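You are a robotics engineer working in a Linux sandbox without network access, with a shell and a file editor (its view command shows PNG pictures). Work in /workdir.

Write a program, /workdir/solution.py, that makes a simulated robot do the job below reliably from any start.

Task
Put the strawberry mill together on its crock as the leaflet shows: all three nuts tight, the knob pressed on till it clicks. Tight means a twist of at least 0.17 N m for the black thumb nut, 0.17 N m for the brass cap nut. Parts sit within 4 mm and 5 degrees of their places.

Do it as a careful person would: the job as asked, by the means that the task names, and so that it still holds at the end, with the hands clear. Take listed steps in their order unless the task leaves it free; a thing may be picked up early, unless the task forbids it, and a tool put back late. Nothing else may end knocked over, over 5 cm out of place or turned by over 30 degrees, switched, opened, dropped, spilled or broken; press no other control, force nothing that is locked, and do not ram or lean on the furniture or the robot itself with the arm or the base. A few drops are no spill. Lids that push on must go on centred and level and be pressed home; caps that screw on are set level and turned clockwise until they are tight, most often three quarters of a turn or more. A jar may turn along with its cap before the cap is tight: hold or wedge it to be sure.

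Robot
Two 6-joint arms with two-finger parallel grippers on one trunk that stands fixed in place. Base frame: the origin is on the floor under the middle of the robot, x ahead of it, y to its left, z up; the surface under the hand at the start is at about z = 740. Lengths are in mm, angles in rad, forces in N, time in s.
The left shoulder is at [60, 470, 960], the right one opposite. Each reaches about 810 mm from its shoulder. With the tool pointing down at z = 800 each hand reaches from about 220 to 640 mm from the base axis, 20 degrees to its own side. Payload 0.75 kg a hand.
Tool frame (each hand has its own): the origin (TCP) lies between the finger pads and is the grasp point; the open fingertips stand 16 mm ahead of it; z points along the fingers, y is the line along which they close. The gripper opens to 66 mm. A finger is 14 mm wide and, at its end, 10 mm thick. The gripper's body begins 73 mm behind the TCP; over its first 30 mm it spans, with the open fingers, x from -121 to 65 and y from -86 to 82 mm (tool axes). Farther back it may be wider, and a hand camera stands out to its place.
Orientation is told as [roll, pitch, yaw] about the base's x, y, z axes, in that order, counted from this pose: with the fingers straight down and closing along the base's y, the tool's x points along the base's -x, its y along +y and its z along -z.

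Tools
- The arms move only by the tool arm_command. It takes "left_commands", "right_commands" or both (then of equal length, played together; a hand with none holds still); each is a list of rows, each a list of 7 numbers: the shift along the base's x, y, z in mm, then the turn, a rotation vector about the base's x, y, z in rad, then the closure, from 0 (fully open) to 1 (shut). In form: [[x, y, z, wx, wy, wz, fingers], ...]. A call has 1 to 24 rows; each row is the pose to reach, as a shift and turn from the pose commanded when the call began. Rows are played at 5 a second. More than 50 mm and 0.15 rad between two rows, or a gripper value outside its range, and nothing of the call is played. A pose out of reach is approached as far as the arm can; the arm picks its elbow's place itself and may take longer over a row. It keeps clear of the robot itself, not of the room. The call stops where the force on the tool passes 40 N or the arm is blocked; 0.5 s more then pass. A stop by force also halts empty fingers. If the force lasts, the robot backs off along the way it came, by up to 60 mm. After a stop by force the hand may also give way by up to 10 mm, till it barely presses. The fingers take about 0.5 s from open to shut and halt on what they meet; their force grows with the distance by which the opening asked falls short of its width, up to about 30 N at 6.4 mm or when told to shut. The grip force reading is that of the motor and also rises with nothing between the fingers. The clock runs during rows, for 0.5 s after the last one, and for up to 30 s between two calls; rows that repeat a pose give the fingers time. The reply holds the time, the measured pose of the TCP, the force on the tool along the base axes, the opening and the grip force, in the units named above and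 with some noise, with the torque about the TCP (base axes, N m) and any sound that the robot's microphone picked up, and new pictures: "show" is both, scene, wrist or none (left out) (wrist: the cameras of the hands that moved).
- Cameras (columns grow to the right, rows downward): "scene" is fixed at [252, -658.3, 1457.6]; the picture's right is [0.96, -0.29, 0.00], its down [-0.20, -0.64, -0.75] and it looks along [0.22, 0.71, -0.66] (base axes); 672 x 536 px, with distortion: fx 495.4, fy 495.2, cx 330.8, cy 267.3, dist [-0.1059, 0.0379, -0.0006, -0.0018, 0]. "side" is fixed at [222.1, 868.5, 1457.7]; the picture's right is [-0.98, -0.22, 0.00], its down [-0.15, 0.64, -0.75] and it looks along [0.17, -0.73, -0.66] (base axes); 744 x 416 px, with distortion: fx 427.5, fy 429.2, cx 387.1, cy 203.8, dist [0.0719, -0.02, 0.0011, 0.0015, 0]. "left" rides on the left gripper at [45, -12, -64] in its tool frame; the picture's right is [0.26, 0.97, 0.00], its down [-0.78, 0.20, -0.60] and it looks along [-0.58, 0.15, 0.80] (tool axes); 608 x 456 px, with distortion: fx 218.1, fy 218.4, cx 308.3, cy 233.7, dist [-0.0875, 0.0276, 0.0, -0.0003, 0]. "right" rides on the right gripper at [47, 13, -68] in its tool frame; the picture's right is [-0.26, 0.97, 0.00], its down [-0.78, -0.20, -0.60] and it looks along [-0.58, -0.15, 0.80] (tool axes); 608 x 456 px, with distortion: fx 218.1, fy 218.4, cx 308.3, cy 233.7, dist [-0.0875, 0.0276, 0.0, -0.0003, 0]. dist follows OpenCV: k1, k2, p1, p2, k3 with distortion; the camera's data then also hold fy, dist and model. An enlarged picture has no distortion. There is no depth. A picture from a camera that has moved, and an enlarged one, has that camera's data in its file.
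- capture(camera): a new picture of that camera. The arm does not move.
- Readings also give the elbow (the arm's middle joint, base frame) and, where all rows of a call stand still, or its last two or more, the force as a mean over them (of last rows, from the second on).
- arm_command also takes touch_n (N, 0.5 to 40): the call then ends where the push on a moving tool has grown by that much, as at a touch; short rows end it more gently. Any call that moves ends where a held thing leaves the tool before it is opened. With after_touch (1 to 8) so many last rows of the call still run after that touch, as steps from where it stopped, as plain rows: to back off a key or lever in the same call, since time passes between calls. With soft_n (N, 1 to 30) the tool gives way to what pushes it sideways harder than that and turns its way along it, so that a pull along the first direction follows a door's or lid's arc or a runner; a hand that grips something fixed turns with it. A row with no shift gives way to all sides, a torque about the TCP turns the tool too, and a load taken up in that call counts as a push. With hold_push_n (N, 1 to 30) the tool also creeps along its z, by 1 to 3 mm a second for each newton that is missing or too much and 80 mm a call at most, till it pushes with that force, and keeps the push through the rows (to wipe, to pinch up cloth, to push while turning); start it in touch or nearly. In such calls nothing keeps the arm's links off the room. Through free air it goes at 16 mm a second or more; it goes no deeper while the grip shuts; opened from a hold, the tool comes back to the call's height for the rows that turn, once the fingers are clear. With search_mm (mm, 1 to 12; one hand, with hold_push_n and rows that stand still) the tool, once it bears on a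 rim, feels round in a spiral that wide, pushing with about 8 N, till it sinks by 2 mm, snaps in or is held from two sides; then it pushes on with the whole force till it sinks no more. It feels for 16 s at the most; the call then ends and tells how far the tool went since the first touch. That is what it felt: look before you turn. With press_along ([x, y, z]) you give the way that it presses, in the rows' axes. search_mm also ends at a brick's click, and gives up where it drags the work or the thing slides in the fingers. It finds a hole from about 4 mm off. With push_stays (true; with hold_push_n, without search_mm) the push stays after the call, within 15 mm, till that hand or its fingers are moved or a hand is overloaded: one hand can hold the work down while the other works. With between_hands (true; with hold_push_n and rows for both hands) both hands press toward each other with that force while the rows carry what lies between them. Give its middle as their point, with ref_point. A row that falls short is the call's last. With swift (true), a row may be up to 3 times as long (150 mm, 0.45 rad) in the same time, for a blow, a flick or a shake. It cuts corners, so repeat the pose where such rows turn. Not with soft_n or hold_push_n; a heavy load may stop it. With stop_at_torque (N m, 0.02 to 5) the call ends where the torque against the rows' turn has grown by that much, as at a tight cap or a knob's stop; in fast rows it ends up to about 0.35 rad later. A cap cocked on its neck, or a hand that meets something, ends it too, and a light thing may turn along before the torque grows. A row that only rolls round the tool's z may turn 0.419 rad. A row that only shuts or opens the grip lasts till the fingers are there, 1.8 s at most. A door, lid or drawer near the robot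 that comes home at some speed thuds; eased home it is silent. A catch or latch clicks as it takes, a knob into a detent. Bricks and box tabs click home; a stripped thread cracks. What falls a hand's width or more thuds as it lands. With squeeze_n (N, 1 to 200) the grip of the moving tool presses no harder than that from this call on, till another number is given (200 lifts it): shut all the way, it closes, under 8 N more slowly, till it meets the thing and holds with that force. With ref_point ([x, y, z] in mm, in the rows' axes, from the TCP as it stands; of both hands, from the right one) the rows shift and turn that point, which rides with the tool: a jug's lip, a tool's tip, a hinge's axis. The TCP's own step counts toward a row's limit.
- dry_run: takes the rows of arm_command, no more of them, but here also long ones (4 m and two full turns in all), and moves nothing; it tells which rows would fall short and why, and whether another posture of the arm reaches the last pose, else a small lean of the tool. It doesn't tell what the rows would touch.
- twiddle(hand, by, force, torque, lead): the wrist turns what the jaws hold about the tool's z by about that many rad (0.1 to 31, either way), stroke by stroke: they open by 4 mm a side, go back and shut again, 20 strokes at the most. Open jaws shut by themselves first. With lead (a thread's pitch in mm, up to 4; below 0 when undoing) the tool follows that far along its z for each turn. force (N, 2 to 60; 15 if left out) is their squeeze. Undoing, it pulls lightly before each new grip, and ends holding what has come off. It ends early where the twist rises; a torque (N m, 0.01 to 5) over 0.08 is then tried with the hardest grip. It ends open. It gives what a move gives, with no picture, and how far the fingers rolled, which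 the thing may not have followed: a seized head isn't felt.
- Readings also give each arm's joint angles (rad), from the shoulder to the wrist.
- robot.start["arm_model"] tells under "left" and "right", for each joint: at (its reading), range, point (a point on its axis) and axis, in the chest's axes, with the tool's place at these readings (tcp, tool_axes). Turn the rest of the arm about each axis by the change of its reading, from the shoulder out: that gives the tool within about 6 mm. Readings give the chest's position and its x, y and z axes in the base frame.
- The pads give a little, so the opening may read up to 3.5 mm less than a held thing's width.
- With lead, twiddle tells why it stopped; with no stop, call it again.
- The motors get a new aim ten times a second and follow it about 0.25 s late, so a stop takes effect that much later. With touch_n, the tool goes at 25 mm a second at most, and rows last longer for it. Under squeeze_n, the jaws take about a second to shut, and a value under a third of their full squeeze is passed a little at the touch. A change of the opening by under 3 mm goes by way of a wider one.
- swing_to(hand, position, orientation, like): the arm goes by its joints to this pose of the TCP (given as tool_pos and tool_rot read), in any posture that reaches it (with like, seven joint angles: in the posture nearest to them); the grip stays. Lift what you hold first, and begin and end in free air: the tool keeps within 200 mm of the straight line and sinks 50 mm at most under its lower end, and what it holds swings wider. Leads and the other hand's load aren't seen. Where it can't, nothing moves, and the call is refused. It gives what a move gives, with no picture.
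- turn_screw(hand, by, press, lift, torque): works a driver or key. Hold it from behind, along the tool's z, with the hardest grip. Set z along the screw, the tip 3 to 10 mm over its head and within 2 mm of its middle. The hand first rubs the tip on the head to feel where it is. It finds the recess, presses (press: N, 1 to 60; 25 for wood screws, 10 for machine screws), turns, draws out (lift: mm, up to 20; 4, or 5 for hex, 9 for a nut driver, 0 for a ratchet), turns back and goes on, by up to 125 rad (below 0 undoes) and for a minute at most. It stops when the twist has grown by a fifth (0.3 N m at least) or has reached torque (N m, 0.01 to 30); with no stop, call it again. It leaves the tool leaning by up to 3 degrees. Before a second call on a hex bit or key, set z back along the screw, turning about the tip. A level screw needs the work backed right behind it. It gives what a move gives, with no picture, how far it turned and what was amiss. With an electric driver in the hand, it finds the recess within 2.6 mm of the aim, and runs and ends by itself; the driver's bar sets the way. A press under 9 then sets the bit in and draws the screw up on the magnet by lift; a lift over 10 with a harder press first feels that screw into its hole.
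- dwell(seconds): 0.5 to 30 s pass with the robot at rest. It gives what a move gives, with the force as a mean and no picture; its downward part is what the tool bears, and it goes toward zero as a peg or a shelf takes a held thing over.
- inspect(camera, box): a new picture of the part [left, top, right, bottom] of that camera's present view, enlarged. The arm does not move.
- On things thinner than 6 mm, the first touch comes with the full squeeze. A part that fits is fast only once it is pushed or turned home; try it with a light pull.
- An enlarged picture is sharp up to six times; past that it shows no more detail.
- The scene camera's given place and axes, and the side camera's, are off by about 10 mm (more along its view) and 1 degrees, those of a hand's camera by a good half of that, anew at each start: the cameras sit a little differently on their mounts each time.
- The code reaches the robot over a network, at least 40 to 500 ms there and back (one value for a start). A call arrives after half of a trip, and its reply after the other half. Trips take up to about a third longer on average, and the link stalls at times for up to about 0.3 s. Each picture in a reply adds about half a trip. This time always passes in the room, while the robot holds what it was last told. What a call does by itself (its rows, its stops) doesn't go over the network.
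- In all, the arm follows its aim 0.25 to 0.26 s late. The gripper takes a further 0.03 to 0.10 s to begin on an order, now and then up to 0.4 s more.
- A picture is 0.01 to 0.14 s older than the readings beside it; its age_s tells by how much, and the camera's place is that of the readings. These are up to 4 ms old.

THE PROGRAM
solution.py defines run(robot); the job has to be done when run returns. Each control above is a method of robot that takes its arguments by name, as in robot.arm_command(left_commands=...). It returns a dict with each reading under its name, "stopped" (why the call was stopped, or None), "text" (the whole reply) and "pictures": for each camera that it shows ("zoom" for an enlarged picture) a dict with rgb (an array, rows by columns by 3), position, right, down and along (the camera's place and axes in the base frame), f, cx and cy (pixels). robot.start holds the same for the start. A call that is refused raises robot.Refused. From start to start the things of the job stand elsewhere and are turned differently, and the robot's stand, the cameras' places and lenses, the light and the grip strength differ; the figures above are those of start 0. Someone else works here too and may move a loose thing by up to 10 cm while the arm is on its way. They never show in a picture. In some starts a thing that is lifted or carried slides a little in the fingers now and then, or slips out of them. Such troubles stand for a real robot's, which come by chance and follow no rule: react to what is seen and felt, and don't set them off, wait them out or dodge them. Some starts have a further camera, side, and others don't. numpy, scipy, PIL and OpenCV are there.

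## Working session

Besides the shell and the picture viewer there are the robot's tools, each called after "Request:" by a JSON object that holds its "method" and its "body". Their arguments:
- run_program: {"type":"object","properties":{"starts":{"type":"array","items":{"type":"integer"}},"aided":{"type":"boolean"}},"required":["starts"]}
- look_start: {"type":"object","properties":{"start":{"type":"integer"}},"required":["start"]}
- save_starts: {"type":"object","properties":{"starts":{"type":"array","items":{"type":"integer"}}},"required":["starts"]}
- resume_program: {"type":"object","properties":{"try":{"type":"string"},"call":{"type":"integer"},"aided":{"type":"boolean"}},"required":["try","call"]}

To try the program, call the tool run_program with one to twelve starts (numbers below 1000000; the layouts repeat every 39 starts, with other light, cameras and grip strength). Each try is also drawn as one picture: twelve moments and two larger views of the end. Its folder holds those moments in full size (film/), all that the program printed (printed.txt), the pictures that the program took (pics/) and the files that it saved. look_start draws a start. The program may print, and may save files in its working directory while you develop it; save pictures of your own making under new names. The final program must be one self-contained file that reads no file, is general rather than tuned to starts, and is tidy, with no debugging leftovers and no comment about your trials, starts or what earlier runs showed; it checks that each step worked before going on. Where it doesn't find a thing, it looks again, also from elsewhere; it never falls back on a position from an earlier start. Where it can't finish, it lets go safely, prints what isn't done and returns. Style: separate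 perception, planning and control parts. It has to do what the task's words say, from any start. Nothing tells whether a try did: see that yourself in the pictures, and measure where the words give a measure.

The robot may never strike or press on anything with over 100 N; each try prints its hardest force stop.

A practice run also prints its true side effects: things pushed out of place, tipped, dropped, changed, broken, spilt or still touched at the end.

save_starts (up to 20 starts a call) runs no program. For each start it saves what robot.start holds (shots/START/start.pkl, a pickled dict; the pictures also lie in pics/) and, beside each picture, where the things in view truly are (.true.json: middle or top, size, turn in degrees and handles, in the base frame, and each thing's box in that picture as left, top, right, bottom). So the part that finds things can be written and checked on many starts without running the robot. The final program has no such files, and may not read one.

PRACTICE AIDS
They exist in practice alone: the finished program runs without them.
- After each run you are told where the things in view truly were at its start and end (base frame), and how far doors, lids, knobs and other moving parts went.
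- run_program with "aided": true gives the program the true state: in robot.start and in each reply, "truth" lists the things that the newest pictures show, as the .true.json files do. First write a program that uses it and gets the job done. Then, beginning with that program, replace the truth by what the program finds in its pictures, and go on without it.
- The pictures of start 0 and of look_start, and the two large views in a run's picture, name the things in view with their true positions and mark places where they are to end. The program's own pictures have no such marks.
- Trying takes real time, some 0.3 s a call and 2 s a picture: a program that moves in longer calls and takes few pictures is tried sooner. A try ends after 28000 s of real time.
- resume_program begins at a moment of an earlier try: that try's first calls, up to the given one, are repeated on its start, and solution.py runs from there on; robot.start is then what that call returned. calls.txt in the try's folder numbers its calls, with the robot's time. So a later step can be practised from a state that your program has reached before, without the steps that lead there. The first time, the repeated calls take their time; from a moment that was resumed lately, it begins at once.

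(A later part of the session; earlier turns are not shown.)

View /workdir/runs/050_start103/film.png

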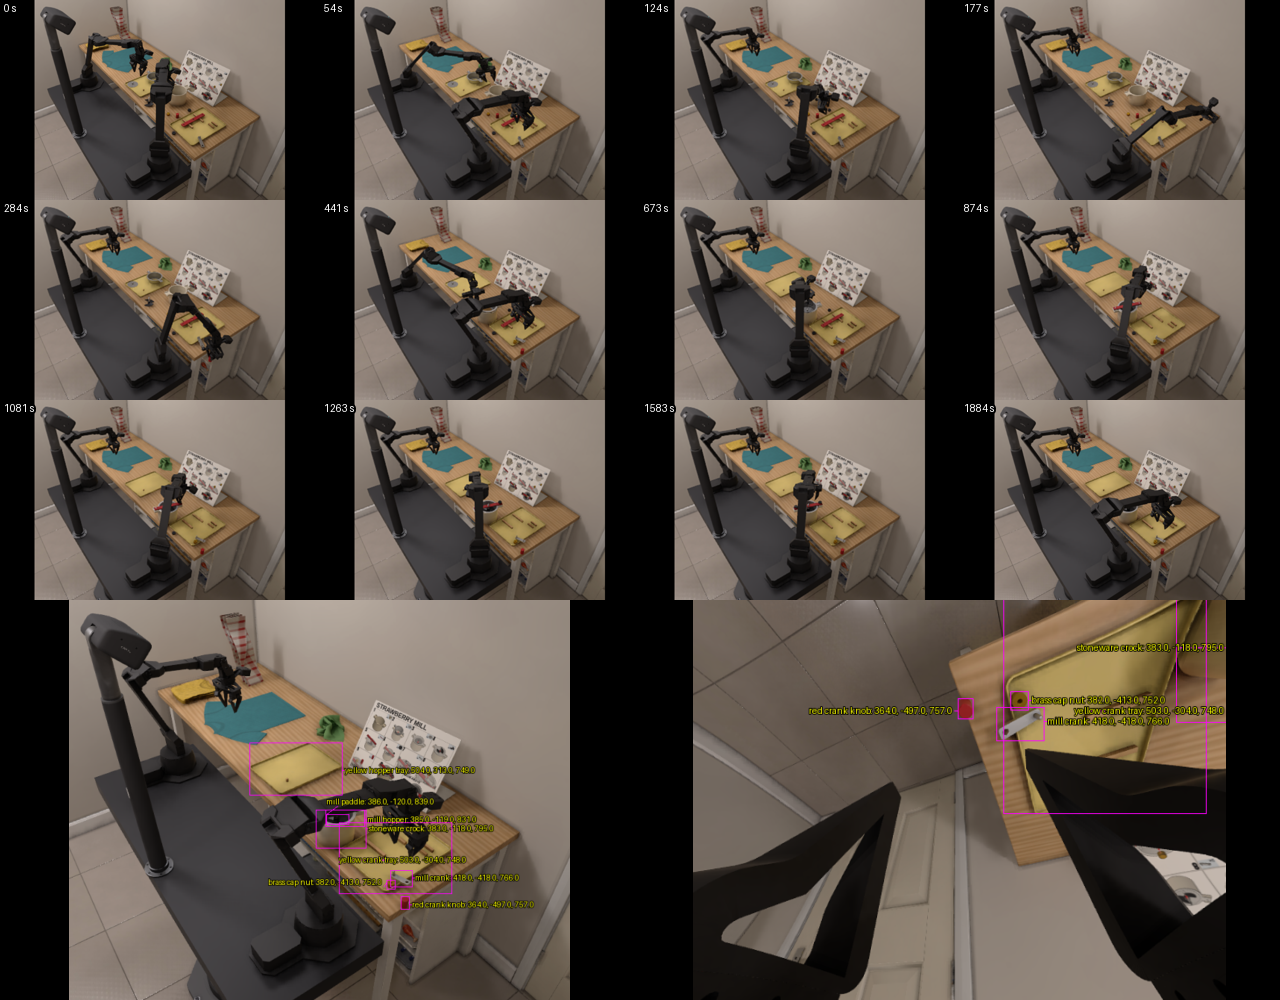

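```bash
cd /workdir && wc -l src/*.py && cat dev/lg.sh && cat src/25_map.py
```

```text
   136 src/00_head.py
   188 src/10_shape.py
   173 src/15_parts.py
   352 src/20_fit.py
   155 src/25_map.py
   127 src/30_kinematics.py
    91 src/32_calibrate.py
   548 src/40_plan.py
   261 src/50_arm.py
   288 src/60_skills.py
   175 src/70_scout.py
   301 src/80_fitting.py
   225 src/85_fastening.py
    99 src/90_job.py
  3119 total
lg () { awk -v a=$2 -v b=$3 '{n=substr($1,2)+0} /^\[/ && n>=a && n<=b' runs/$1/log.txt | grep -v pickle | cut -c1-${4:-130}; }
ev () { grep -E "^\[.*(shift|fetch|SETBACK|STOPPED|SOUND|workplace)" runs/$1/log.txt | grep -v pickle | cut -c1-${2:-120}; }


TABLE = 740.0
# How a part shows from above: its colour, the inner and outer radius of a ring, the height of its upper side,
# and how much of the ring it fills.
LOOKS = dict(crock=('cream', 0, 69, 90, 0.6), hopper=('grey', 45, 68, 45, 0.8), bar=('red', 0, 100, 20, 0.16),
             sieve=('steel', 0, 44, 6, 0.9), paddle=('black', 0, 42, 14, 0.6), crank=('steel', 0, 24, 14, 0.45),
             knob=('red', 0, 12, 24, 0.9), cap=('brass', 0, 12, 12, 0.8), nut=('black', 0, 13, 12, 0.7))


def inside(edges, points):
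    """How far some points lie within a convex outline, given by its line equations."""
    return np.min(-points[..., :2] @ edges[:, :2].T - edges[:, 2], axis=-1)


def ramp(value, low, high):
    return np.clip((value - low) / (high - low), 0, 1).astype(np.float32)


def opened(mask, size):
    """A mask without what is narrower than so many cells."""
    return cv2.morphologyEx(mask.astype(np.uint8), cv2.MORPH_OPEN, np.ones((size, size), np.uint8))


def colour_shares(picture):
    """For each colour that matters, how far each pixel has it.  Wood and trays are the measure."""
    r, g, b = cv2.split(np.log(cv2.GaussianBlur(picture.rgb.astype(np.float32), (0, 0), 0.8) + 8))
    warmth, redness, yellowness, light = r - b, r - g, 2 * g - r - b, (r + g + b) / 3
    top = (warmth > 0.32) & (warmth < 0.8) & (redness < 0.35) & picture.free
    top = top if top.sum() > 2000 else picture.free
    warmth, light = warmth / np.median(warmth[top]), light - np.median(light[top])
    yellowness -= np.percentile(yellowness[top], 15)
    grey = ramp(warmth, 0.65, 0.3) * ramp(redness, -0.2, -0.1) * ramp(redness, 0.4, 0.2)
    warm = ramp(warmth, 0.6, 0.8) * ramp(redness, 0.5, 0.35)
    dark = ramp(light, -0.2, -0.7)
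    return dict(grey=grey, steel=grey * (1 - 0.7 * dark), black=grey * (0.3 + 0.7 * dark), red=ramp(redness, 0.35, 0.7),
                cream=ramp(warmth, 0.85, 0.65) * ramp(warmth, 0.05, 0.3) * ramp(light, -0.9, -0.5),
                brass=ramp(g - b, 0.65, 1.0), yellow=warm * ramp(yellowness, 0.07, 0.15),
                top=warm, lit=warm * ramp(light, -0.8, -0.4))


def finger_mask(pictures):
    """The pixels that are dark in all of a hand's pictures: its own open fingers."""
    lightest = np.max([cv2.cvtColor(p.rgb, cv2.COLOR_RGB2GRAY) for p in pictures], axis=0)
    return (lightest < 0.45 * np.median(lightest[:len(lightest) // 3])).astype(np.uint8)


def silhouette(picture, body):
    """The pixels that a body covers, taken as convex."""
    mask = np.zeros(picture.rgb.shape[:2], np.uint8)
    points = carry(body.frame, body.shape.cloud(max(4.0, 5 * body.shape.spacing)))
    points = points[unit(points - picture.eye) @ picture.frame[:3, 2] > 0.4]
    if len(points) > 3:
        cv2.fillConvexPoly(mask, cv2.convexHull(picture.project(points).round().astype(np.int32)), 1)
    return cv2.dilate(mask, np.ones((7, 7), np.uint8)) > 0


class TopView:
    """The table as seen from straight above, pieced together from pictures of the hands' cameras."""
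    CELL = 2.5
    GRID = np.stack(np.meshgrid(np.arange(150, 950, CELL), np.arange(-700, 750, CELL), indexing='ij'), -1)

    def __init__(self, pictures):
        self.pictures = pictures

    def share(self, colour, height, known=()):
        """How much of a colour each cell shows at some height over the table, and whether it is seen at all."""
        points = np.dstack([self.GRID, np.full(self.GRID.shape[:2], TABLE + height)])
        total, weights = np.zeros((2, *self.GRID.shape[:2]), np.float32)
        for picture in self.pictures:
            free = picture.free & ~np.any([silhouette(picture, body) for body in known], axis=0)
            pixels = picture.project(points)
            weight = picture.shows(pixels) * picture.sample(free.astype(np.float32), pixels)
            weight *= np.maximum(-unit(points - picture.eye)[..., 2], 0) ** 10
            total += weight * picture.sample(colour_shares(picture)[colour], pixels)
            weights += weight
        return total / (weights + 1e-9), weights > 0.002

    def patches(self, colour, height, least_area):
        """The corners of each large patch of a colour, the largest first."""
        share, seen = self.share(colour, height)
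        mask = opened((share > 0.5) & seen, 3)
        outlines = [self.GRID[o[:, 0, 1], o[:, 0, 0]].astype(np.float32)
                    for o in cv2.findContours(mask, cv2.RETR_EXTERNAL, cv2.CHAIN_APPROX_NONE)[0]]
        return sorted((o for o in outlines if cv2.contourArea(o) > least_area), key=cv2.contourArea, reverse=True)

    def best_match(self, signs, probes, places, yaws):
        """The pose at which some probes (x, y, weight) agree best with a map of values from -1 to 1."""
        best = []
        for yaw in yaws:
            cells = (places[:, None] + probes[:, :2] @ about_z(yaw)[:2, :2].T - self.GRID[0, 0]) / self.CELL
            scores = ndimage.map_coordinates(signs, cells.transpose(2, 0, 1), order=1) @ probes[:, 2]
            best.append((scores.max(), standing(*places[scores.argmax()], TABLE, yaw)))
        return max(best, key=lambda found: found[0])[1]

    def table(self):
        """The edges of the table top, as line equations.  The floor can look like wood, so the near edge is fitted."""
        share, seen = self.share('lit', 0)
        probes = np.array([(x, y, np.sign(x)) for x in (-20, -6, 6, 20) for y in range(-500, 501, 20)], float)
        wood = np.where(seen, 2 * share - 1, 0)
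        near = self.best_match(wood, probes, self.GRID[10:160, 280], spaced(12 * DEG, 0.3 * DEG))
        outline = ConvexHull(np.vstack(self.patches('lit', 0, 2e4))).equations
        return np.vstack([outline, (*-near[:2, 0], near[:2, 0] @ near[:2, 3])])

    def clutter(self, known):
        """Points of the large things on the table that are not among the known bodies."""
        share, seen = self.share('top', 0, known)
        strange = opened((share < 0.15) & seen, 12)
        return self.GRID[::2, ::2][strange[::2, ::2] > 0]

    def trays(self):
        """The poses of the trays, told by their yellow edges on the wood."""
        share, seen = self.share('yellow', 9)
        yellow, found = np.where(seen, 2 * share - 1, 0), {}
        edge = np.vstack([np.linspace(a, (-a[1], a[0]), 24) for a in rectangle(-1, 1, -1, 1)])
        probes = np.vstack([np.c_[edge * (TRAY_HALF + out), np.full(len(edge), np.sign(-out))]
                            for out in (-8, -3, 3, 8)])
        for outline in self.patches('yellow', 9, 2e4)[::-1]:
            corners = cv2.boxPoints(cv2.minAreaRect(outline))
            side = max(corners[1] - corners[0], corners[2] - corners[1], key=norm)
            places = corners.mean(0) + list(itertools.product(spaced(16, 1), repeat=2))
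            tray = self.best_match(yellow, probes, places, wrap(bearing(side), np.pi) + spaced(4 * DEG, 0.4 * DEG))
            found['left tray' if tray[1, 3] > 0 else 'right tray'] = tray
        return found

    def leaflet(self, known):
        """The pose of the leaflet's board, told by its pale foot on the wood."""
        share, seen = self.share('top', 3, known)
        wood = np.where(seen, 2 * share - 1, 0)
        probes = np.array([(x, y, np.sign(-x)) for x in (-20, -6, 6, 20) for y in range(-200, 201, 20)]
                          + [(x, y, 2) for x in (6, 20) for y in (-235, -220, 220, 235)], float)
        return self.best_match(wood, probes, self.GRID[150:300:2, 160:400:4].reshape(-1, 2), spaced(20 * DEG, 2 * DEG))

    def candidates(self, name, known, table, lift=0.0):
        """Places that look like a part, the likeliest first; known bodies are left out of the pictures."""
        colour, inner, radius, height, fill = LOOKS[name.split()[-1]]
        top, seen = self.share('top', height + lift, known)
        widest = (1.5 * radius + 15) / self.CELL
        far_from_top = ndimage.distance_transform_edt(np.pad((top < 0.7) & seen, 60, constant_values=True)) > widest
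        on_table = ndimage.distance_transform_edt(~far_from_top)[60:-60, 60:-60] > widest
        on_table &= inside(table, self.GRID) > 0
        share, seen = self.share(colour, height + lift, known)
        seen = (seen & on_table).astype(np.float32)
        span = np.arange(-int(radius / 2 + 6), int(radius / 2 + 6) + 1) * self.CELL
        away = np.hypot(*np.meshgrid(span, span))
        means = []
        ring, surroundings = (away >= inner) & (away < radius), (away > radius + 4) & (away < 1.25 * radius + 13)
        for kernel, least in ((ring, 0.8), (surroundings, 0.3)):
            kernel = kernel.astype(np.float32) / kernel.sum()
            means.append(cv2.filter2D(share * seen, -1, kernel) / np.maximum(cv2.filter2D(seen, -1, kernel), least))
        response = (means[0] - 0.8 * means[1]) / fill * on_table
        highest = ndimage.maximum_filter(response, int(max(radius, 20) / self.CELL) * 2 + 1)
        peaks = (response == highest) & (response > 0.2)
        print('candidates', name, np.sort(response[peaks])[::-1][:3], self.GRID[peaks][np.argsort(-response[peaks])][:3].tolist(), file=LOG)  #dev
        return [np.r_[place, TABLE] for place in self.GRID[peaks][np.argsort(-response[peaks])]]
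```

View /workdir/view/a.png

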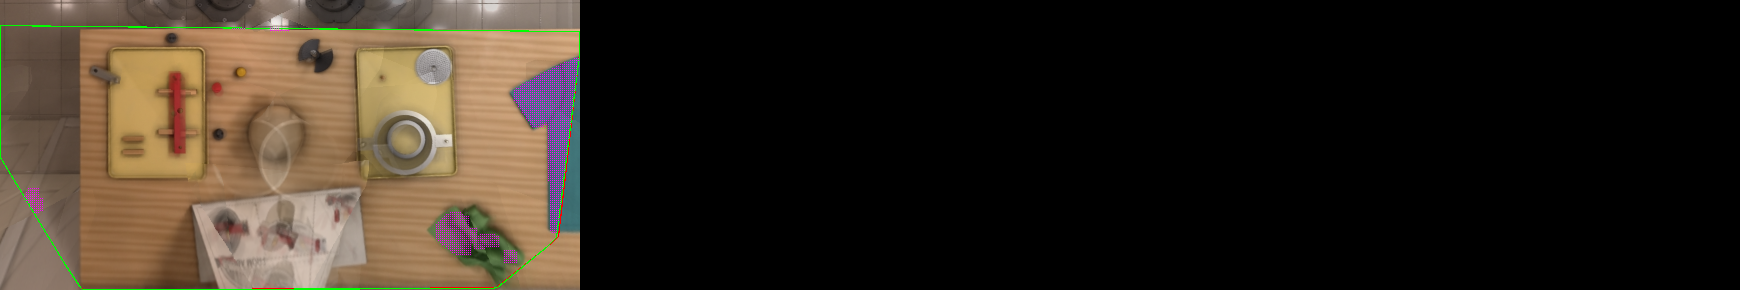

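```bash
cd /workdir && cat src/00_head.py src/70_scout.py src/90_job.py
```

```text
"""Assemble the strawberry mill on its crock.

The leaflet's order is: hopper, sieve, paddle, bar, the two thumb nuts, crank,
cap nut, knob.

The file's parts, in their order:
  geometry     poses and turns
  shapes       edge and solid models of the parts, the trays and the fingers
  perception   maps of the table, and fits of the models to the hands' pictures
  kinematics   the arms' joints, and their errors as learnt from pictures
  planning     grasps, free places and ways through the room
  control      moves that allow for soft and sticking joints
  skills       moving, looking and holding; finding things; putting parts on; making them fast
  the job      the steps in their order, and recovery from setbacks

Lengths are in mm, angles in rad.  A pose is a 4 x 4 matrix; a part's frame has
its origin in the middle of its underside and z up.
"""
import collections
import contextlib
import copy
import functools
import itertools

import cv2
import numpy as np
from scipy import ndimage
from scipy.spatial import ConvexHull, cKDTree
from scipy.spatial.transform import Rotation

# =============================================================================
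# Geometry
# =============================================================================

DEG = np.pi / 180
UP = np.array([0.0, 0.0, 1.0])
FINGERS_DOWN = np.diag([-1.0, 1.0, -1.0])


def unit(v):
    v = np.asarray(v, float)
    return v / np.maximum(np.linalg.norm(v, axis=-1, keepdims=True), 1e-9)


def norm(v):
    return float(np.linalg.norm(v))


def wrap(angle, period=2 * np.pi):
    return (angle + period / 2) % period - period / 2


def turn(vector):
    """Rotation matrix of a rotation vector."""
    return cv2.Rodrigues(np.asarray(vector, float))[0]


def turn_of(matrix):
    """Rotation vector of a rotation matrix."""
    return Rotation.from_matrix(matrix[:3, :3]).as_rotvec()


def about_z(angle):
    return turn([0, 0, angle])


def turn_between(a, b):
    """The smallest rotation that takes direction a to direction b."""
    a, b = unit(a), unit(b)
    axis = np.cross(a, b)
    return turn(unit(axis) * np.arctan2(norm(axis), a @ b))


def pose(position=(0, 0, 0), rotation=None):
    result = np.eye(4)
    result[:3, 3] = position
    if rotation is not None:
        result[:3, :3] = rotation
    return result


def standing(x, y, z, yaw=0.0):
    return pose((x, y, z), about_z(yaw))


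def inverse(frame):
    return pose(-frame[:3, :3].T @ frame[:3, 3], frame[:3, :3].T)


def carry(frame, points):
    """Points given in a frame, expressed in that frame's parent."""
    return np.asarray(points, float) @ frame[:3, :3].T + frame[:3, 3]


def shifted(frame, by):
    return pose(frame[:3, 3] + by, frame[:3, :3])


def turned_about(frame, point, rotation):
    return pose(point + rotation @ (frame[:3, 3] - point), rotation @ frame[:3, :3])


def move_about(centre, vector):
    """The move made of a shift and a turn about centre."""
    rotation = turn(vector[3:])
    return pose(centre + vector[:3] - rotation @ centre, rotation)


def difference(frame, goal, centre):
    """The shift and the turn about centre that take a frame to its goal."""
    move = goal @ inverse(frame)
    return np.r_[carry(move, centre) - centre, turn_of(move)]


def yaw_of(frame):
    return float(np.arctan2(frame[1, 0], frame[0, 0]))


def tilt_of(frame):
    return float(np.arccos(np.clip(frame[2, 2], -1, 1)))


def heading(angle):
    return np.array([np.cos(angle), np.sin(angle), 0.0])


def bearing(vector):
    return float(np.arctan2(vector[1], vector[0]))


def interpolated(at, marks, rows):
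    return np.array([np.interp(at, marks, column) for column in rows.T])


def skew(v):
    return np.array([[0, -v[2], v[1]], [v[2], 0, -v[0]], [-v[1], v[0], 0]])


# =============================================================================
# Finding things
# =============================================================================

# Where a hand stops to survey the table: reach from its shoulder, turn towards the middle and lean, in degrees.
SURVEYS = (((300, 0, -10), (530, 15, 0), (530, 42, 0), (400, 45, -10), (300, 22, -10)),
           ((260, -20, -20), (500, -8, 10), (570, 25, 20), (560, 52, 20), (430, 62, -5), (380, 30, -15)))
# The things that the arms are calibrated on: their heights, and views as distance, lean, sway and roll.
CROCK_VIEWS = ((150, 10, 0, 0), (110, 25, 0, 70))
TRAY_VIEWS = ((190, 0, 0, 0), (150, 30, 0, 0), (130, 15, 15, 80), (130, 15, -15, -80), (120, 15, 0, 150))
LANDMARKS = dict(crock=(TABLE, CROCK_VIEWS), hopper=(TABLE + TRAY_FLOOR, TRAY_VIEWS), bar=(TABLE + 16, TRAY_VIEWS))


class Scout(Workshop):
    """Calibrates the arms and keeps the world's picture true."""

    def __init__(self, robot):
        super().__init__(robot)
        self.pictures = []      # the latest survey
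        self.calibrated = False

    def survey(self, stations):
        self.pictures = []
        for arm in self.arms:
            self.park(self.other(arm))
            arm.set_gap(FULL_GAP)
            for reach, inward, lean in stations:
                way = -np.sign(arm.shoulder[1]) * inward * DEG
                station = pose((*(arm.shoulder + reach * heading(way))[:2], TABLE + 270), pointing(way, lean * DEG))
                if self.planner.route(arm, station):
                    self.travel(arm, station)
                    self.pictures.append(arm.photograph())

    def top_view(self, pictures):
        for picture in pictures:
            arm = self.arms[picture.side == 'right']
            picture.frame, picture.free = arm.calibration.tool(picture.joints) @ arm.calibration.mount, arm.clear_view
        return TopView(pictures)

    def usable(self, arm):
        """The survey's pictures that suit an arm: till both are calibrated, only its own."""
        return [p for p in self.pictures if self.calibrated or p.side == arm.side]

    def map_fixtures(self, pictures):
        view = self.top_view(pictures)
        self.world.table = view.table()
        if self.calibrated or 'leaflet' not in self.world.things:
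            self.world.put('leaflet', view.leaflet(self.world.others('leaflet')))
        for name, frame in view.trays().items() if self.calibrated else ():
            self.world.put(name, frame)

    def view_from(self, arm, point, distance, lean=0, sway=0, roll=0):
        """Move a hand to where its camera sees a point; False if it can't."""
        tool = self.planner.viewpoint(arm, point, distance, lean * DEG, sway * DEG, roll * DEG)
        if tool is None or self.planner.route(arm, tool) is None:
            return False
        self.travel(arm, tool)
        return True

    def examine(self, arm, name, place):
        """Look closely at a place for a part.  If it is there, note its pose and give the fit."""
        world, shape = self.world, SHAPES[name]
        names = [n for n in self.mill if n in world.things] if name == 'crock' else []
        rest = dict(crock=0, bar=8, crank=6).get(name, 0)
        height = world.support(place) + rest if self.calibrated else LANDMARKS[name][0]
        guess = pose((*(place - shape.middle)[:2], height))
        distance = 170 if name in LANDMARKS else 130
        if not self.view_from(arm, carry(guess, shape.middle), distance, 10 * (name == 'crock')):
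            return None
        doubt = Doubt(20, 10, dict(crank=40, bar=8, hopper=8).get(name, 3) * DEG, np.pi)
        if name in LANDMARKS:
            doubt = Doubt(35, 10, doubt.tilt, np.pi) if self.calibrated else Doubt(50, 20, 7 * DEG, np.pi)
        bodies = [Body(shape, guess)]
        if len(names) > 1:
            move = guess @ inverse(world.frame('crock'))
            bodies = [world.things[n].moved(move) for n in names if n in ('hopper', 'bar')]
        fit = self.sight(arm, bodies, doubt, [] if names else self.in_view(arm))
        fit.frame = fit.move @ guess
        taken = [b for n, b in world.things.items() if n not in (name, *names) and n.split()[-1] in LOOKS]
        least = POOR_FIT if len(names) > 1 else GOOD_FIT - 0.08 * (name in LANDMARKS)
        if fit.score < least or any(norm(b.middle - carry(fit.frame, shape.middle)) < 18 for b in taken):
            return None
        frame = levelled(name, fit.frame)
        if names:
            old = world.frame('crock')
            yaw = yaw_of(old) + wrap(yaw_of(frame) - yaw_of(old), np.pi)
            world.move(names, standing(*frame[:2, 3], TABLE, yaw) @ inverse(old))
        else:
            world.put(name, frame)
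        return fit

    def searches(self, name, arm):
        """Sets of pictures to search for a part, each with the number of places worth a closer look."""
        near = self.missing.get(name)
        if near is None:
            yield self.usable(arm), 1 if self.calibrated else 3
            near = self.missing.get(name)
        if near is not None:
            arm, pictures = arm or self.planner.nearest(near), []
            arm.set_gap(FULL_GAP)
            middle, out = np.array([*near[:2], TABLE + 60 * (name == 'crock')]), heading(bearing(near - arm.shoulder))
            for along in (-70, 50):
                if self.view_from(arm, middle + along * out, 220):
                    pictures.append(arm.photograph())
            yield pictures, 2
        for stations in SURVEYS[::-1]:
            self.survey(stations)
            yield self.usable(arm), 4

    def find(self, name, arm=None, rounds=4):
        """Search for a part: on the map, round its last place, then in new surveys.  Give the fit, or None."""
        world = self.world
        skipped = self.mill if name == 'crock' else [name]
        if name != 'crock':
            world.things.pop(name, None)
        look, lift = ('hopper', 60) if name == 'crock' and len(self.mill) > 1 else (name, 0)
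        for pictures, count in itertools.islice(self.searches(name, arm), rounds):
            known = [body for other, body in world.things.items() if other not in skipped and 'tray' not in other]
            for place in self.top_view(pictures).candidates(look, known, world.table, lift)[:count] if pictures else ():
                fit = self.examine(arm or self.planner.nearest(place), name, place)
                if fit:
                    self.missing.pop(name, None)
                    return fit
                self.missing.setdefault(name, place)
        return None

    def calibrate(self):
        """Learn the arms' errors from views of the crock and of the large part on each arm's tray."""
        sightings, labels = [], {}
        for arm, own in zip(self.arms, ('hopper', 'bar')):
            pictures = self.usable(arm)
            arm.clear_view = cv2.dilate(finger_mask(pictures), np.ones((15, 15), np.uint8)) == 0
            if not find_mount(arm.calibration, pictures, arm.gap):
                print(f'The {arm.side} camera does not show its fingers clearly.')
            self.map_fixtures(pictures)
            for name in ('crock', own):
                height, views = LANDMARKS[name]
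                for distance, lean, sway, roll in views:
                    roll *= np.sign(arm.shoulder[1]) if name == 'crock' else 1
                    fit = None
                    if name in labels:
                        if not self.view_from(arm, self.world.things[name].middle, distance, lean, sway, roll):
                            continue
                        known = sum(s.calibration is arm.calibration for s in sightings) > 3
                        doubt = Doubt(20, 10, 3 * DEG, 4 * DEG) if known else Doubt(45, 20, 7 * DEG, 9 * DEG)
                        fit = self.sight(arm, [self.world.things[name]], doubt)
                        fit.frame = fit.move @ self.world.frame(name)
                        if fit.score < GOOD_FIT - 0.1:
                            self.missing[name], fit = self.world.frame(name)[:3, 3], None
                    if fit is None:
                        fit = self.find(name, arm)
                        if fit is None:
                            raise Setback(f'the {name} is not to be found')
                        if name not in labels or norm(fit.frame[:2, 3] - places[labels[name]][:2, 3]) > 50:
                            labels[name] = (name, len(sightings))
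                    sightings.append(Sighting(arm.calibration, labels[name], height, fit.frame, fit))
                    places = adjust(sightings)
                    for seen, label in labels.items():
                        self.world.put(seen, places[label])
            self.park(arm)
        self.calibrated = True
        log('misfits', [round(s.misfit) for s in sightings], labels)  #dev

    def explore(self):
        """Calibrate the arms and find the fixtures and the parts, the plainest ones first."""
        if not self.calibrated:
            self.survey(SURVEYS[0])
            self.calibrate()
        self.map_fixtures(self.pictures)
        for name in ('sieve', 'paddle', 'knob', 'cap', 'nut', 'second nut', 'crank'):
            if name not in self.world.things:
                self.find(name, rounds=3)
        self.world.clutter = self.top_view(self.pictures).clutter(self.world.others('left tray', 'right tray'))


# =============================================================================
# The job
# =============================================================================

MOST_SETBACKS = 7       # for one step


class Assembly(Fastener):
    """The leaflet's steps in their order, and what to do when one goes wrong."""

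    def __init__(self, robot):
        super().__init__(robot)
        self.explored = False

    def find_lost(self, name):
        """Search for all that is missing; the crock and the part for this step must turn up."""
        if name in self.missing and norm(self.missing[name] - self.seats(name)[0][:3, 3]) < 130:
            self.find_on_mill(name)
        if 'crock' in self.missing and not self.find('crock'):
            raise Setback('the crock is not to be found')
        for other in [lost for lost in self.missing if lost != name]:
            self.find(other, rounds=1)
        if (name in self.missing or name not in self.world.things) and not (self.find(name) or self.find_on_mill(name)):
            raise Setback(f'the {name} is not to be found')

    def step(self, name):
        self.find_lost(name)
        if name in self.mill:
            arm = self.reach_for(name)
        else:
            crock = self.world.frame('crock')
            ill_placed = name == 'hopper' or self.planner.awkwardness(crock[:2, 3], yaw_of(crock), [name]) > 3.5
            if ill_placed and self.world.frame(name)[2, 3] < TABLE + 40:
                self.arrange()
            self.link.clicked = False
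            arm = self.put_on(name)
        if name in UPRIGHT:
            self.fasten(arm, name)
        self.undone.remove(name)
        snapshot(self, name[:3])  #dev

    def make_safe(self):
        """Leave both hands empty and clear of the work."""
        for arm in sorted(self.arms, key=lambda arm: arm.joints[4] < 0):
            if arm.held == 'knob' and self.link.clicked:
                self.world.put('knob', arm.load)
                self.mill.append('knob')
                arm.held = None
            if arm.held:
                self.put_away(arm)
            if not arm.held:
                self.withdraw(arm)

    def build(self):
        setbacks, troubled = collections.Counter(), False
        while self.undone and setbacks[self.undone[0]] < MOST_SETBACKS:
            name = self.undone[0]
            try:
                if troubled:
                    self.make_safe()
                if not self.explored:
                    self.explore()
                    self.explored = True
                    snapshot(self, 'map')  #dev
                self.step(name)
                troubled = False
            except Exception as setback:
                print(f'A setback on the way to the {name}: {setback}.')
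                log('SETBACK', name, setback, '' if isinstance(setback, Setback) else traceback.format_exc())  #dev
                self.planner.shunned += [self.latest] if self.latest else []
                self.latest = None
                setbacks[name] += 1
                troubled = True

    def touch_up(self):
        try:
            self.centre_hopper()
        except Exception as setback:
            print(f'The hopper is left as it sits in the crock: {setback}.')

    def stand_down(self):
        """Take the hands out of the way, and tell what is not done."""
        if self.undone:
            print(f'The mill is not finished. Not in place or not fast: {", ".join(self.undone)}.')
            self.make_safe()
        for arm in self.arms:
            with contextlib.suppress(Setback):
                self.park(arm)


def run(robot):
    job = Assembly(robot)
    job.build()
    if not job.undone:
        job.touch_up()
    job.stand_down()
```

```bash
cd /workdir && sed -n 1,330p src/40_plan.py
```

```text
# =============================================================================
# Planning
# =============================================================================

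TIP = 16.0              # how far the fingertips stand ahead of the TCP
FINGER_HALF = 7.0       # half a finger's width
FULL_GAP = 66.0
SET_DOWN_RISE = 25.0
HOVER = 45.0            # how far from a grasp the hand stops to look
CROCK_RADIUS = 69.0
UPRIGHT_REACH = 552.0   # how far from its shoulder an upright hand can work on the mill
SCREWS = ('nut', 'second nut', 'cap')
UPRIGHT = (*SCREWS, 'knob')     # the parts that only an upright hand can put on
ANY_LEAN = np.pi
AMPLE_ROOM, SCANT_ROOM = 7.0, 3.5   # between a finger and its surroundings
NUDGE = 18.0            # how far a part is slid in one go


class World:
    """Where everything stands."""

    def __init__(self):
        self.things = {}    # name -> Body; a held part is not among them
        self.table = None   # the edges of the table top, as line equations
        self.clutter = np.zeros((0, 2))     # points where nothing is to be put down

    def put(self, name, frame):
        self.things[name] = Body(SHAPES[name], frame)

    def frame(self, name):
        return self.things[name].frame

    def others(self, *names):
        return [body for name, body in self.things.items() if name not in names]

    def support(self, point):
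        """The height of the table or the tray under a point."""
        return TABLE + TRAY_FLOOR * any(np.all(np.abs(carry(inverse(body.frame), point)[:2]) < TRAY_HALF)
                                        for name, body in self.things.items() if 'tray' in name)

    def grounded(self, name, frame):
        """A part's pose, lifted if it was measured to lie deeper than what bears it."""
        points = SHAPES[name].cloud(5.0)
        lowest = frame[2, 3] + np.min(points @ frame[2, :3]) - points[:, 2].min()
        return shifted(frame, max(self.support(frame[:3, 3]) - lowest, 0) * UP)

    def floor_plan(self, *without):
        """Everything but the trays' floors, seen from above, as a search tree."""
        clouds = {name: carry(b.frame, b.shape.cloud(5.0)) for name, b in self.things.items() if name not in without}
        return cKDTree(np.vstack([points[points[:, 2] > TABLE + TRAY_FLOOR + 4] if 'tray' in name else points
                                  for name, points in clouds.items()])[:, :2])

    def move(self, names, move):
        for name in names:
            self.things[name] = self.things[name].moved(move)

    def clearance(self, cloud, without=(), most=20.0):
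        """The least room left around some points, each with a radius."""
        points, radii = cloud[:, :3], cloud[:, 3]
        low, high, least = points.min(0), points.max(0), min(most, np.min(points[:, 2] - radii) - TABLE)
        for body in self.others(*without):
            tree = body.shape.surface()
            centre = carry(body.frame, (tree.mins + tree.maxes) / 2)
            if norm(centre - np.clip(centre, low, high)) < norm(tree.maxes - tree.mins) / 2 + most + radii.max():
                least = min(least, np.min(body.distances(points, most + radii.max()) - radii))
        return least


def box_cloud(low, high, spacing):
    axes = [np.linspace(a, b, int((b - a) / spacing) + 2) for a, b in zip(low, high)]
    points = np.stack(np.meshgrid(*axes), -1).reshape(-1, 3)
    return points[np.any((points == low) | (points == high), axis=1)]


def with_radius(points, radius):
    return np.c_[points, np.broadcast_to(radius, len(points))]


def finger_cloud(side):
    """The room that a finger takes up.  Its end is blunter than it looks."""
    end, root = box_cloud((-FINGER_HALF, 0, -8), (FINGER_HALF, 10, TIP), 3), FINGERS[side].cloud(6.0)
    return np.vstack([with_radius(end * (1, side, 1), 0.0), with_radius(root[root[:, 2] <= -8], 2.0)])


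FINGER_CLOUDS = {side: finger_cloud(side) for side in FINGERS}
PALM_CLOUD = with_radius(np.vstack([box_cloud((-26, -86, -105), (26, 86, -73), 10),
                                    box_cloud((-121, -25, -115), (-26, 25, -73), 10),
                                    box_cloud((26, -32, -105), (65, 32, -66), 10),
                                    box_cloud((-32, -32, -230), (32, 32, -105), 16)]), 5.0)


def placed(frame, cloud):
    return np.c_[carry(frame, cloud[:, :3]), cloud[:, 3]]


def hand_cloud(gap):
    return np.vstack([PALM_CLOUD] + [cloud + (0, side * gap / 2, 0, 0) for side, cloud in FINGER_CLOUDS.items()])


def sweep_cloud(opening, width):
    """The open hand, and the room that its fingertips pass through as they shut on a part."""
    return np.vstack([hand_cloud(opening)] + [cloud[cloud[:, 2] > 6] + (0, side * gap / 2, 0, 0)
                                              for gap in np.arange(width + 5, opening - 2, 8)
                                              for side, cloud in FINGER_CLOUDS.items()])


def forearm_cloud(arm, joints):
    elbow, _, wrist = arm.chain.forward(joints)[2][2:5]
    return with_radius(wrist + np.outer(np.arange(0, 200, 25), unit(elbow - wrist)), 38.0)


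def part_cloud(name):
    shape = SHAPES[name]
    return with_radius(shape.cloud(max(3.0, 5 * shape.spacing)), 0.0)


def pointing(yaw, lean, sway=0.0):
    """The tool's axes when it leans out along a compass direction, its camera on the inner side."""
    return about_z(yaw) @ turn([sway, -lean, 0]) @ FINGERS_DOWN


class Grasp:
    """A way to hold a part: the tool's pose in the part's frame, and the part's width there."""

    def __init__(self, centre, yaw, lean, width, bite, cost=0.0, pad=2.5):
        axes = pointing(yaw, lean)
        lift = bite * (np.cos(lean) - 1) + (FINGER_HALF + 0.5) * abs(np.sin(lean)) - pad * np.sin(lean)
        self.tool = pose(np.array(centre) + max(lift, 0) * UP - axes @ (pad, 0, TIP - bite), axes)
        self.width, self.lean, self.cost = width, lean, cost + 2.0 * lean ** 2


def grasps_of(name):
    """The ways to hold a part that stands as it does in the mill."""
    around, both = np.arange(24) * 15 * DEG, (0, np.pi)
    leans = np.array([0, 12, 24, 35, 43, 50]) * DEG
    either = np.array([0, 12, 24, 35, 45, -12, -24]) * DEG
    if name == 'crock':
        return [Grasp((k * 91, 0, 102), yaw, lean, 43.8, 9) for k in (1, -1) for yaw in both for lean in either]
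    if name == 'hopper':
        return [Grasp((k * STUD_X, 0, 54.4), yaw + np.pi / 2, lean, 5.8, 5)
                for k in (1, -1) for yaw in both for lean in either]
    if name == 'bar':
        return [Grasp((x, 0, 3), yaw, lean, 26, bite, 0.1 / bite + abs(x) / 16)
                for x in (0, 24, -24) for yaw in both for lean in either for bite in (6, 2)]
    if name == 'crank':
        return ([Grasp((26, 0, 4.5), yaw, lean, 20.2, 3) for yaw in both for lean in either]
                + [Grasp((CRANK_ARM, 0, 17), yaw, lean, 8, 6, 2.5, 0) for yaw in around for lean in leans])
    height, width, bite = dict(sieve=(12, 11, 7), paddle=(42, 12, 10), nut=(9.5, 25, 4), cap=(11, 23, 5),
                               knob=(22, 22, 10))[name.split()[-1]]
    return [Grasp((0, 0, height), yaw, lean, width, bite, pad=2.5 * np.sin(lean)) for yaw in around for lean in leans]


CRANK_HOLD = Grasp((53, 0, 5.8), np.pi, 80 * DEG, 18.6, 6)


def strain(arm, joints):
    """How awkward a posture is."""
    wrist = carry(arm.chain.forward(joints)[0], WRIST)
    return (max(0.0, norm(wrist - arm.shoulder) - 540) ** 2 / 4000 + 0.5 * joints[3] ** 2
            + 0.05 * joints[5] ** 2 + 3 * max(0.0, 0.7 - abs(joints[4])) ** 2 + 12 * max(0.0, joints[1] - 1.1))


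class Station:
    """A pose at which an arm can open or shut its fingers on a part."""

    def __init__(self, arm, tool, above, opening, room, cost):
        self.arm, self.tool, self.above, self.opening = arm, tool, above, opening
        self.room, self.cost = room, cost   # room is what the fingers have to spare beside them


class Transfer:
    """A part's way in one hand from where it is to a goal."""

    def __init__(self, name, grasp, pick, place, goal):
        self.name, self.grasp, self.pick, self.place, self.goal = name, grasp, pick, place, goal
        self.arm, self.cost = pick.arm, grasp.cost + pick.cost + place.cost


def within_reach(arm, tool):
    return norm(carry(tool, WRIST) - arm.shoulder) < ARM_STRETCH + 10


def leg(arm, start, end):
    """Joint waypoints from one posture to another.  As far as it can, the wrist keeps a held part level."""
    if not arm.held:
        return [end]
    plain = np.linspace(start, end, int(np.abs(end - start).max() / 0.15) + 2)
    tools = [arm.chain.forward(joints)[0] for joints in plain]
    ups = [tool[:3, :3] @ arm.grip[:3, 2] for tool in tools]
    fixes = [turn_of(turn_between(up, wanted)) for up, wanted in zip(ups, np.linspace(ups[0], ups[-1], len(ups)))]
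    for share in (1, 0.8, 0.6, 0.4) if max(map(norm, fixes)) > 2 * DEG else ():
        path = [start]
        for tool, fix, step in zip(tools[1:], fixes[1:], np.diff(plain, axis=0)):
            joints = arm.chain.solve(turned_about(tool, carry(tool, WRIST), turn(share * fix)), path[-1] + step)
            if (joints is None or joints[4] < 0.1 or not arm.chain.allows(joints)
                    or np.abs(joints - path[-1]).max() > 0.6):
                break
            path.append(joints)
        else:
            return path[1:]
    return [end]


class Planner:
    """Chooses grasps, places and ways through the room."""

    def __init__(self, world, arms):
        self.world, self.arms = world, arms
        self.shunned = []   # the parts' names and the stations at which picking them went wrong

    def station(self, arm, name, frame, grasp, rise=None, without=()):
        """Check a grasp on a part at frame.  The hand comes along its fingers, or straight down from rise."""
        frame = self.world.grounded(name, frame)
        tool = frame @ grasp.tool
        above = tool @ pose((0, 0, -HOVER)) if rise is None else shifted(tool, rise * UP)
        postures = []
        for stop in (tool, above, shifted(tool, 25 * UP)):
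            postures.append(arm.calibration.joints_for(stop))
            if postures[-1] is None:
                return None
        if self.world.clearance(forearm_cloud(arm, postures[0]), [name]) < 5:
            return None
        best, part = None, Body(SHAPES[name], frame)
        for extra in (22, 14, 8, 5):
            opening = min(grasp.width + extra, FULL_GAP)
            hand, cloud = placed(tool, hand_cloud(opening)), placed(tool, sweep_cloud(opening, grasp.width))
            if (np.min(part.distances(hand[:, :3], 12) - hand[:, 3]) < 0.3
                    or self.world.clearance(cloud, [name, *without], 5) < 0.3
                    or self.world.clearance(placed(above, hand_cloud(opening)), [name, *without], 5) < 4):
                continue
            room = self.world.clearance(cloud + (0, 0, 5, 0), [name, *without], AMPLE_ROOM)
            crowding = 0.12 * (AMPLE_ROOM - room) ** 2
            if best is None or crowding + (4 / extra) ** 2 < best.cost:
                best = Station(arm, tool, above, opening, room, crowding + (4 / extra) ** 2)
            if crowding < 0.05:
                break
        if best is not None:
            best.cost += max(strain(arm, joints) for joints in postures)
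            best.cost += sum(n == name and s.arm is arm and norm(turn_of(inverse(s.tool) @ tool)) < 20 * DEG
                             and norm(s.tool[:3, 3] - tool[:3, 3]) < 30 for n, s in self.shunned)
        return best

    def transfer(self, name, start, goals, rise, lean=ANY_LEAN, limit=np.inf, arms=None):
        """The best way to bring a part from start to one of the goals in one go, or None."""
        best, cloud = None, placed(start, part_cloud(name))
        if any(self.world.clearance(cloud + (0, 0, up, 0), [name], 3) < 2 for up in (40, 70, 100)):
            return None
        for arm in arms or self.arms:
            places = {}
            for grasp in sorted((g for g in grasps_of(name) if abs(g.lean) <= lean), key=lambda g: g.cost):
                if grasp.cost > limit:
                    break
                if not any(within_reach(arm, goal @ grasp.tool) for goal in goals):
                    continue
                pick = self.station(arm, name, start, grasp)
                for goal in goals if pick and grasp.cost + pick.cost < limit else ():
                    key = np.round(goal @ grasp.tool + 1e-4, 2).tobytes()
                    if key not in places:
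                        places[key] = self.station(arm, name, goal, grasp, rise)
                    if places[key] and grasp.cost + pick.cost + places[key].cost < limit:
                        best = Transfer(name, grasp, pick, places[key], goal)
                        limit = best.cost - 0.02
        return best

    def finger_room(self, name):
        """The room for the fingers in the best grasp on a part, up to what will do; below 0 if there is no grasp."""
        frame, best = self.world.frame(name), -1.0
        for grasp, arm in itertools.product(sorted(grasps_of(name), key=lambda g: g.cost), self.arms):
            station = within_reach(arm, frame @ grasp.tool) and self.station(arm, name, frame, grasp)
            best = max(best, station.room) if station else best
            if best >= SCANT_ROOM:
                break
        return best

    def way_out(self, name):
        """How the shut fingertips can slide a low round part towards the open, or None."""
        world, frame = self.world, self.world.frame(name)
        if name not in SCREWS or frame[2, 3] > TABLE + 10 or tilt_of(frame) > 5 * DEG:
            return None
        ways = np.array([heading(angle) for angle in np.arange(36) * 10 * DEG])
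        rooms = world.floor_plan(name).query(frame[:2, 3] + ways[:, None, :2] * np.arange(0, 40, 3.0)[:, None])[0]
        scores = np.minimum(rooms, 40).mean(1) * (rooms.min(1) > min(rooms[0, 0], 15) - 0.7)
        if scores.max() < rooms[0, 0] + 2:
            return None
        way, top, best = NUDGE * ways[scores.argmax()], SHAPES[name].edges[:, 2].max(), None
        for lean, yaw, arm in itertools.product(np.arange(0, 50, 8) * DEG, np.arange(12) * 30 * DEG, self.arms):
            behind = -3 * bool(lean) * unit(way) @ frame[:3, :3]
            grasp = Grasp(behind + (top + 2) * UP, yaw, lean, 0, 0, pad=FINGER_HALF * bool(lean))
            tool = frame @ grasp.tool
            stops = tool @ pose((0, 0, -HOVER)), tool, shifted(tool, way)
            postures = [arm.calibration.joints_for(stop) for stop in stops]
            if (all(joints is not None for joints in postures)
                    and all(world.clearance(placed(stop, hand_cloud(0)), [name], 4) > 3.5 for stop in stops)):
                cost = max(strain(arm, joints) for joints in postures) / 2
                station = Station(arm, tool, stops[0], 0, AMPLE_ROOM, cost)
                plan = Transfer(name, grasp, station, station, shifted(frame, way))
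                best = plan if best is None or plan.cost < best.cost else best
        return best

    def neighbours(self, name, fixed):
        """The small loose parts close to a part, the closest first."""
        points = placed(self.world.frame(name), part_cloud(name))[:, :3]
        gaps = {other: body.distances(points, 35).min() for other, body in self.world.things.items()
                if other.split()[-1] in LOOKS and other not in (name, 'hopper', *fixed)}
        return sorted((other for other in gaps if gaps[other] < 35), key=gaps.get)

    def nearest(self, point):
        return min(self.arms, key=lambda arm: norm(point - arm.shoulder))

    def spots(self, name, arms, avoid):
        """Free places for a part, each in all its turns; first those that suit the arms and lie far from avoid."""
        world, footprint = self.world, part_cloud(name)[::7, :3]
        plan, avoid = cKDTree(np.vstack([world.floor_plan(name).data, world.clutter])), cKDTree(np.array(avoid)[:, :2])
        grid = np.stack(np.meshgrid(np.arange(200, 700, 10), np.arange(-600, 600, 10), TABLE), -1).reshape(-1, 3)
        grid = grid[(inside(world.table, grid) > 35) & (plan.query(grid[:, :2])[0] > 28)]
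        away = avoid.query(grid[:, :2])[0] - np.linalg.norm(footprint[:, :2], axis=1).max()
        cost = 1.5 * np.maximum(160 - away, 0) + np.maximum(50 - plan.query(grid[:, :2])[0], 0)
        for arm, weight in arms:
            distance = np.linalg.norm((grid - arm.shoulder)[:, :2], axis=1)
            cost = cost + weight * np.maximum(distance - 530, 0) + np.maximum(300 - distance, 0) + 0.02 * distance
        found = []
        for point in grid[away > 90][np.argsort(cost[away > 90])]:
            if all(norm(point - other) > 35 for other in found):
                frames = [standing(*point[:2], world.support(point), yaw) for yaw in np.arange(12) * 30 * DEG]
                frames = [f for f in frames if plan.query(carry(f, footprint)[:, :2])[0].min() > 15
                          and inside(world.table, carry(f, footprint)).min() > 15]
                if frames:
                    found.append(point)
```

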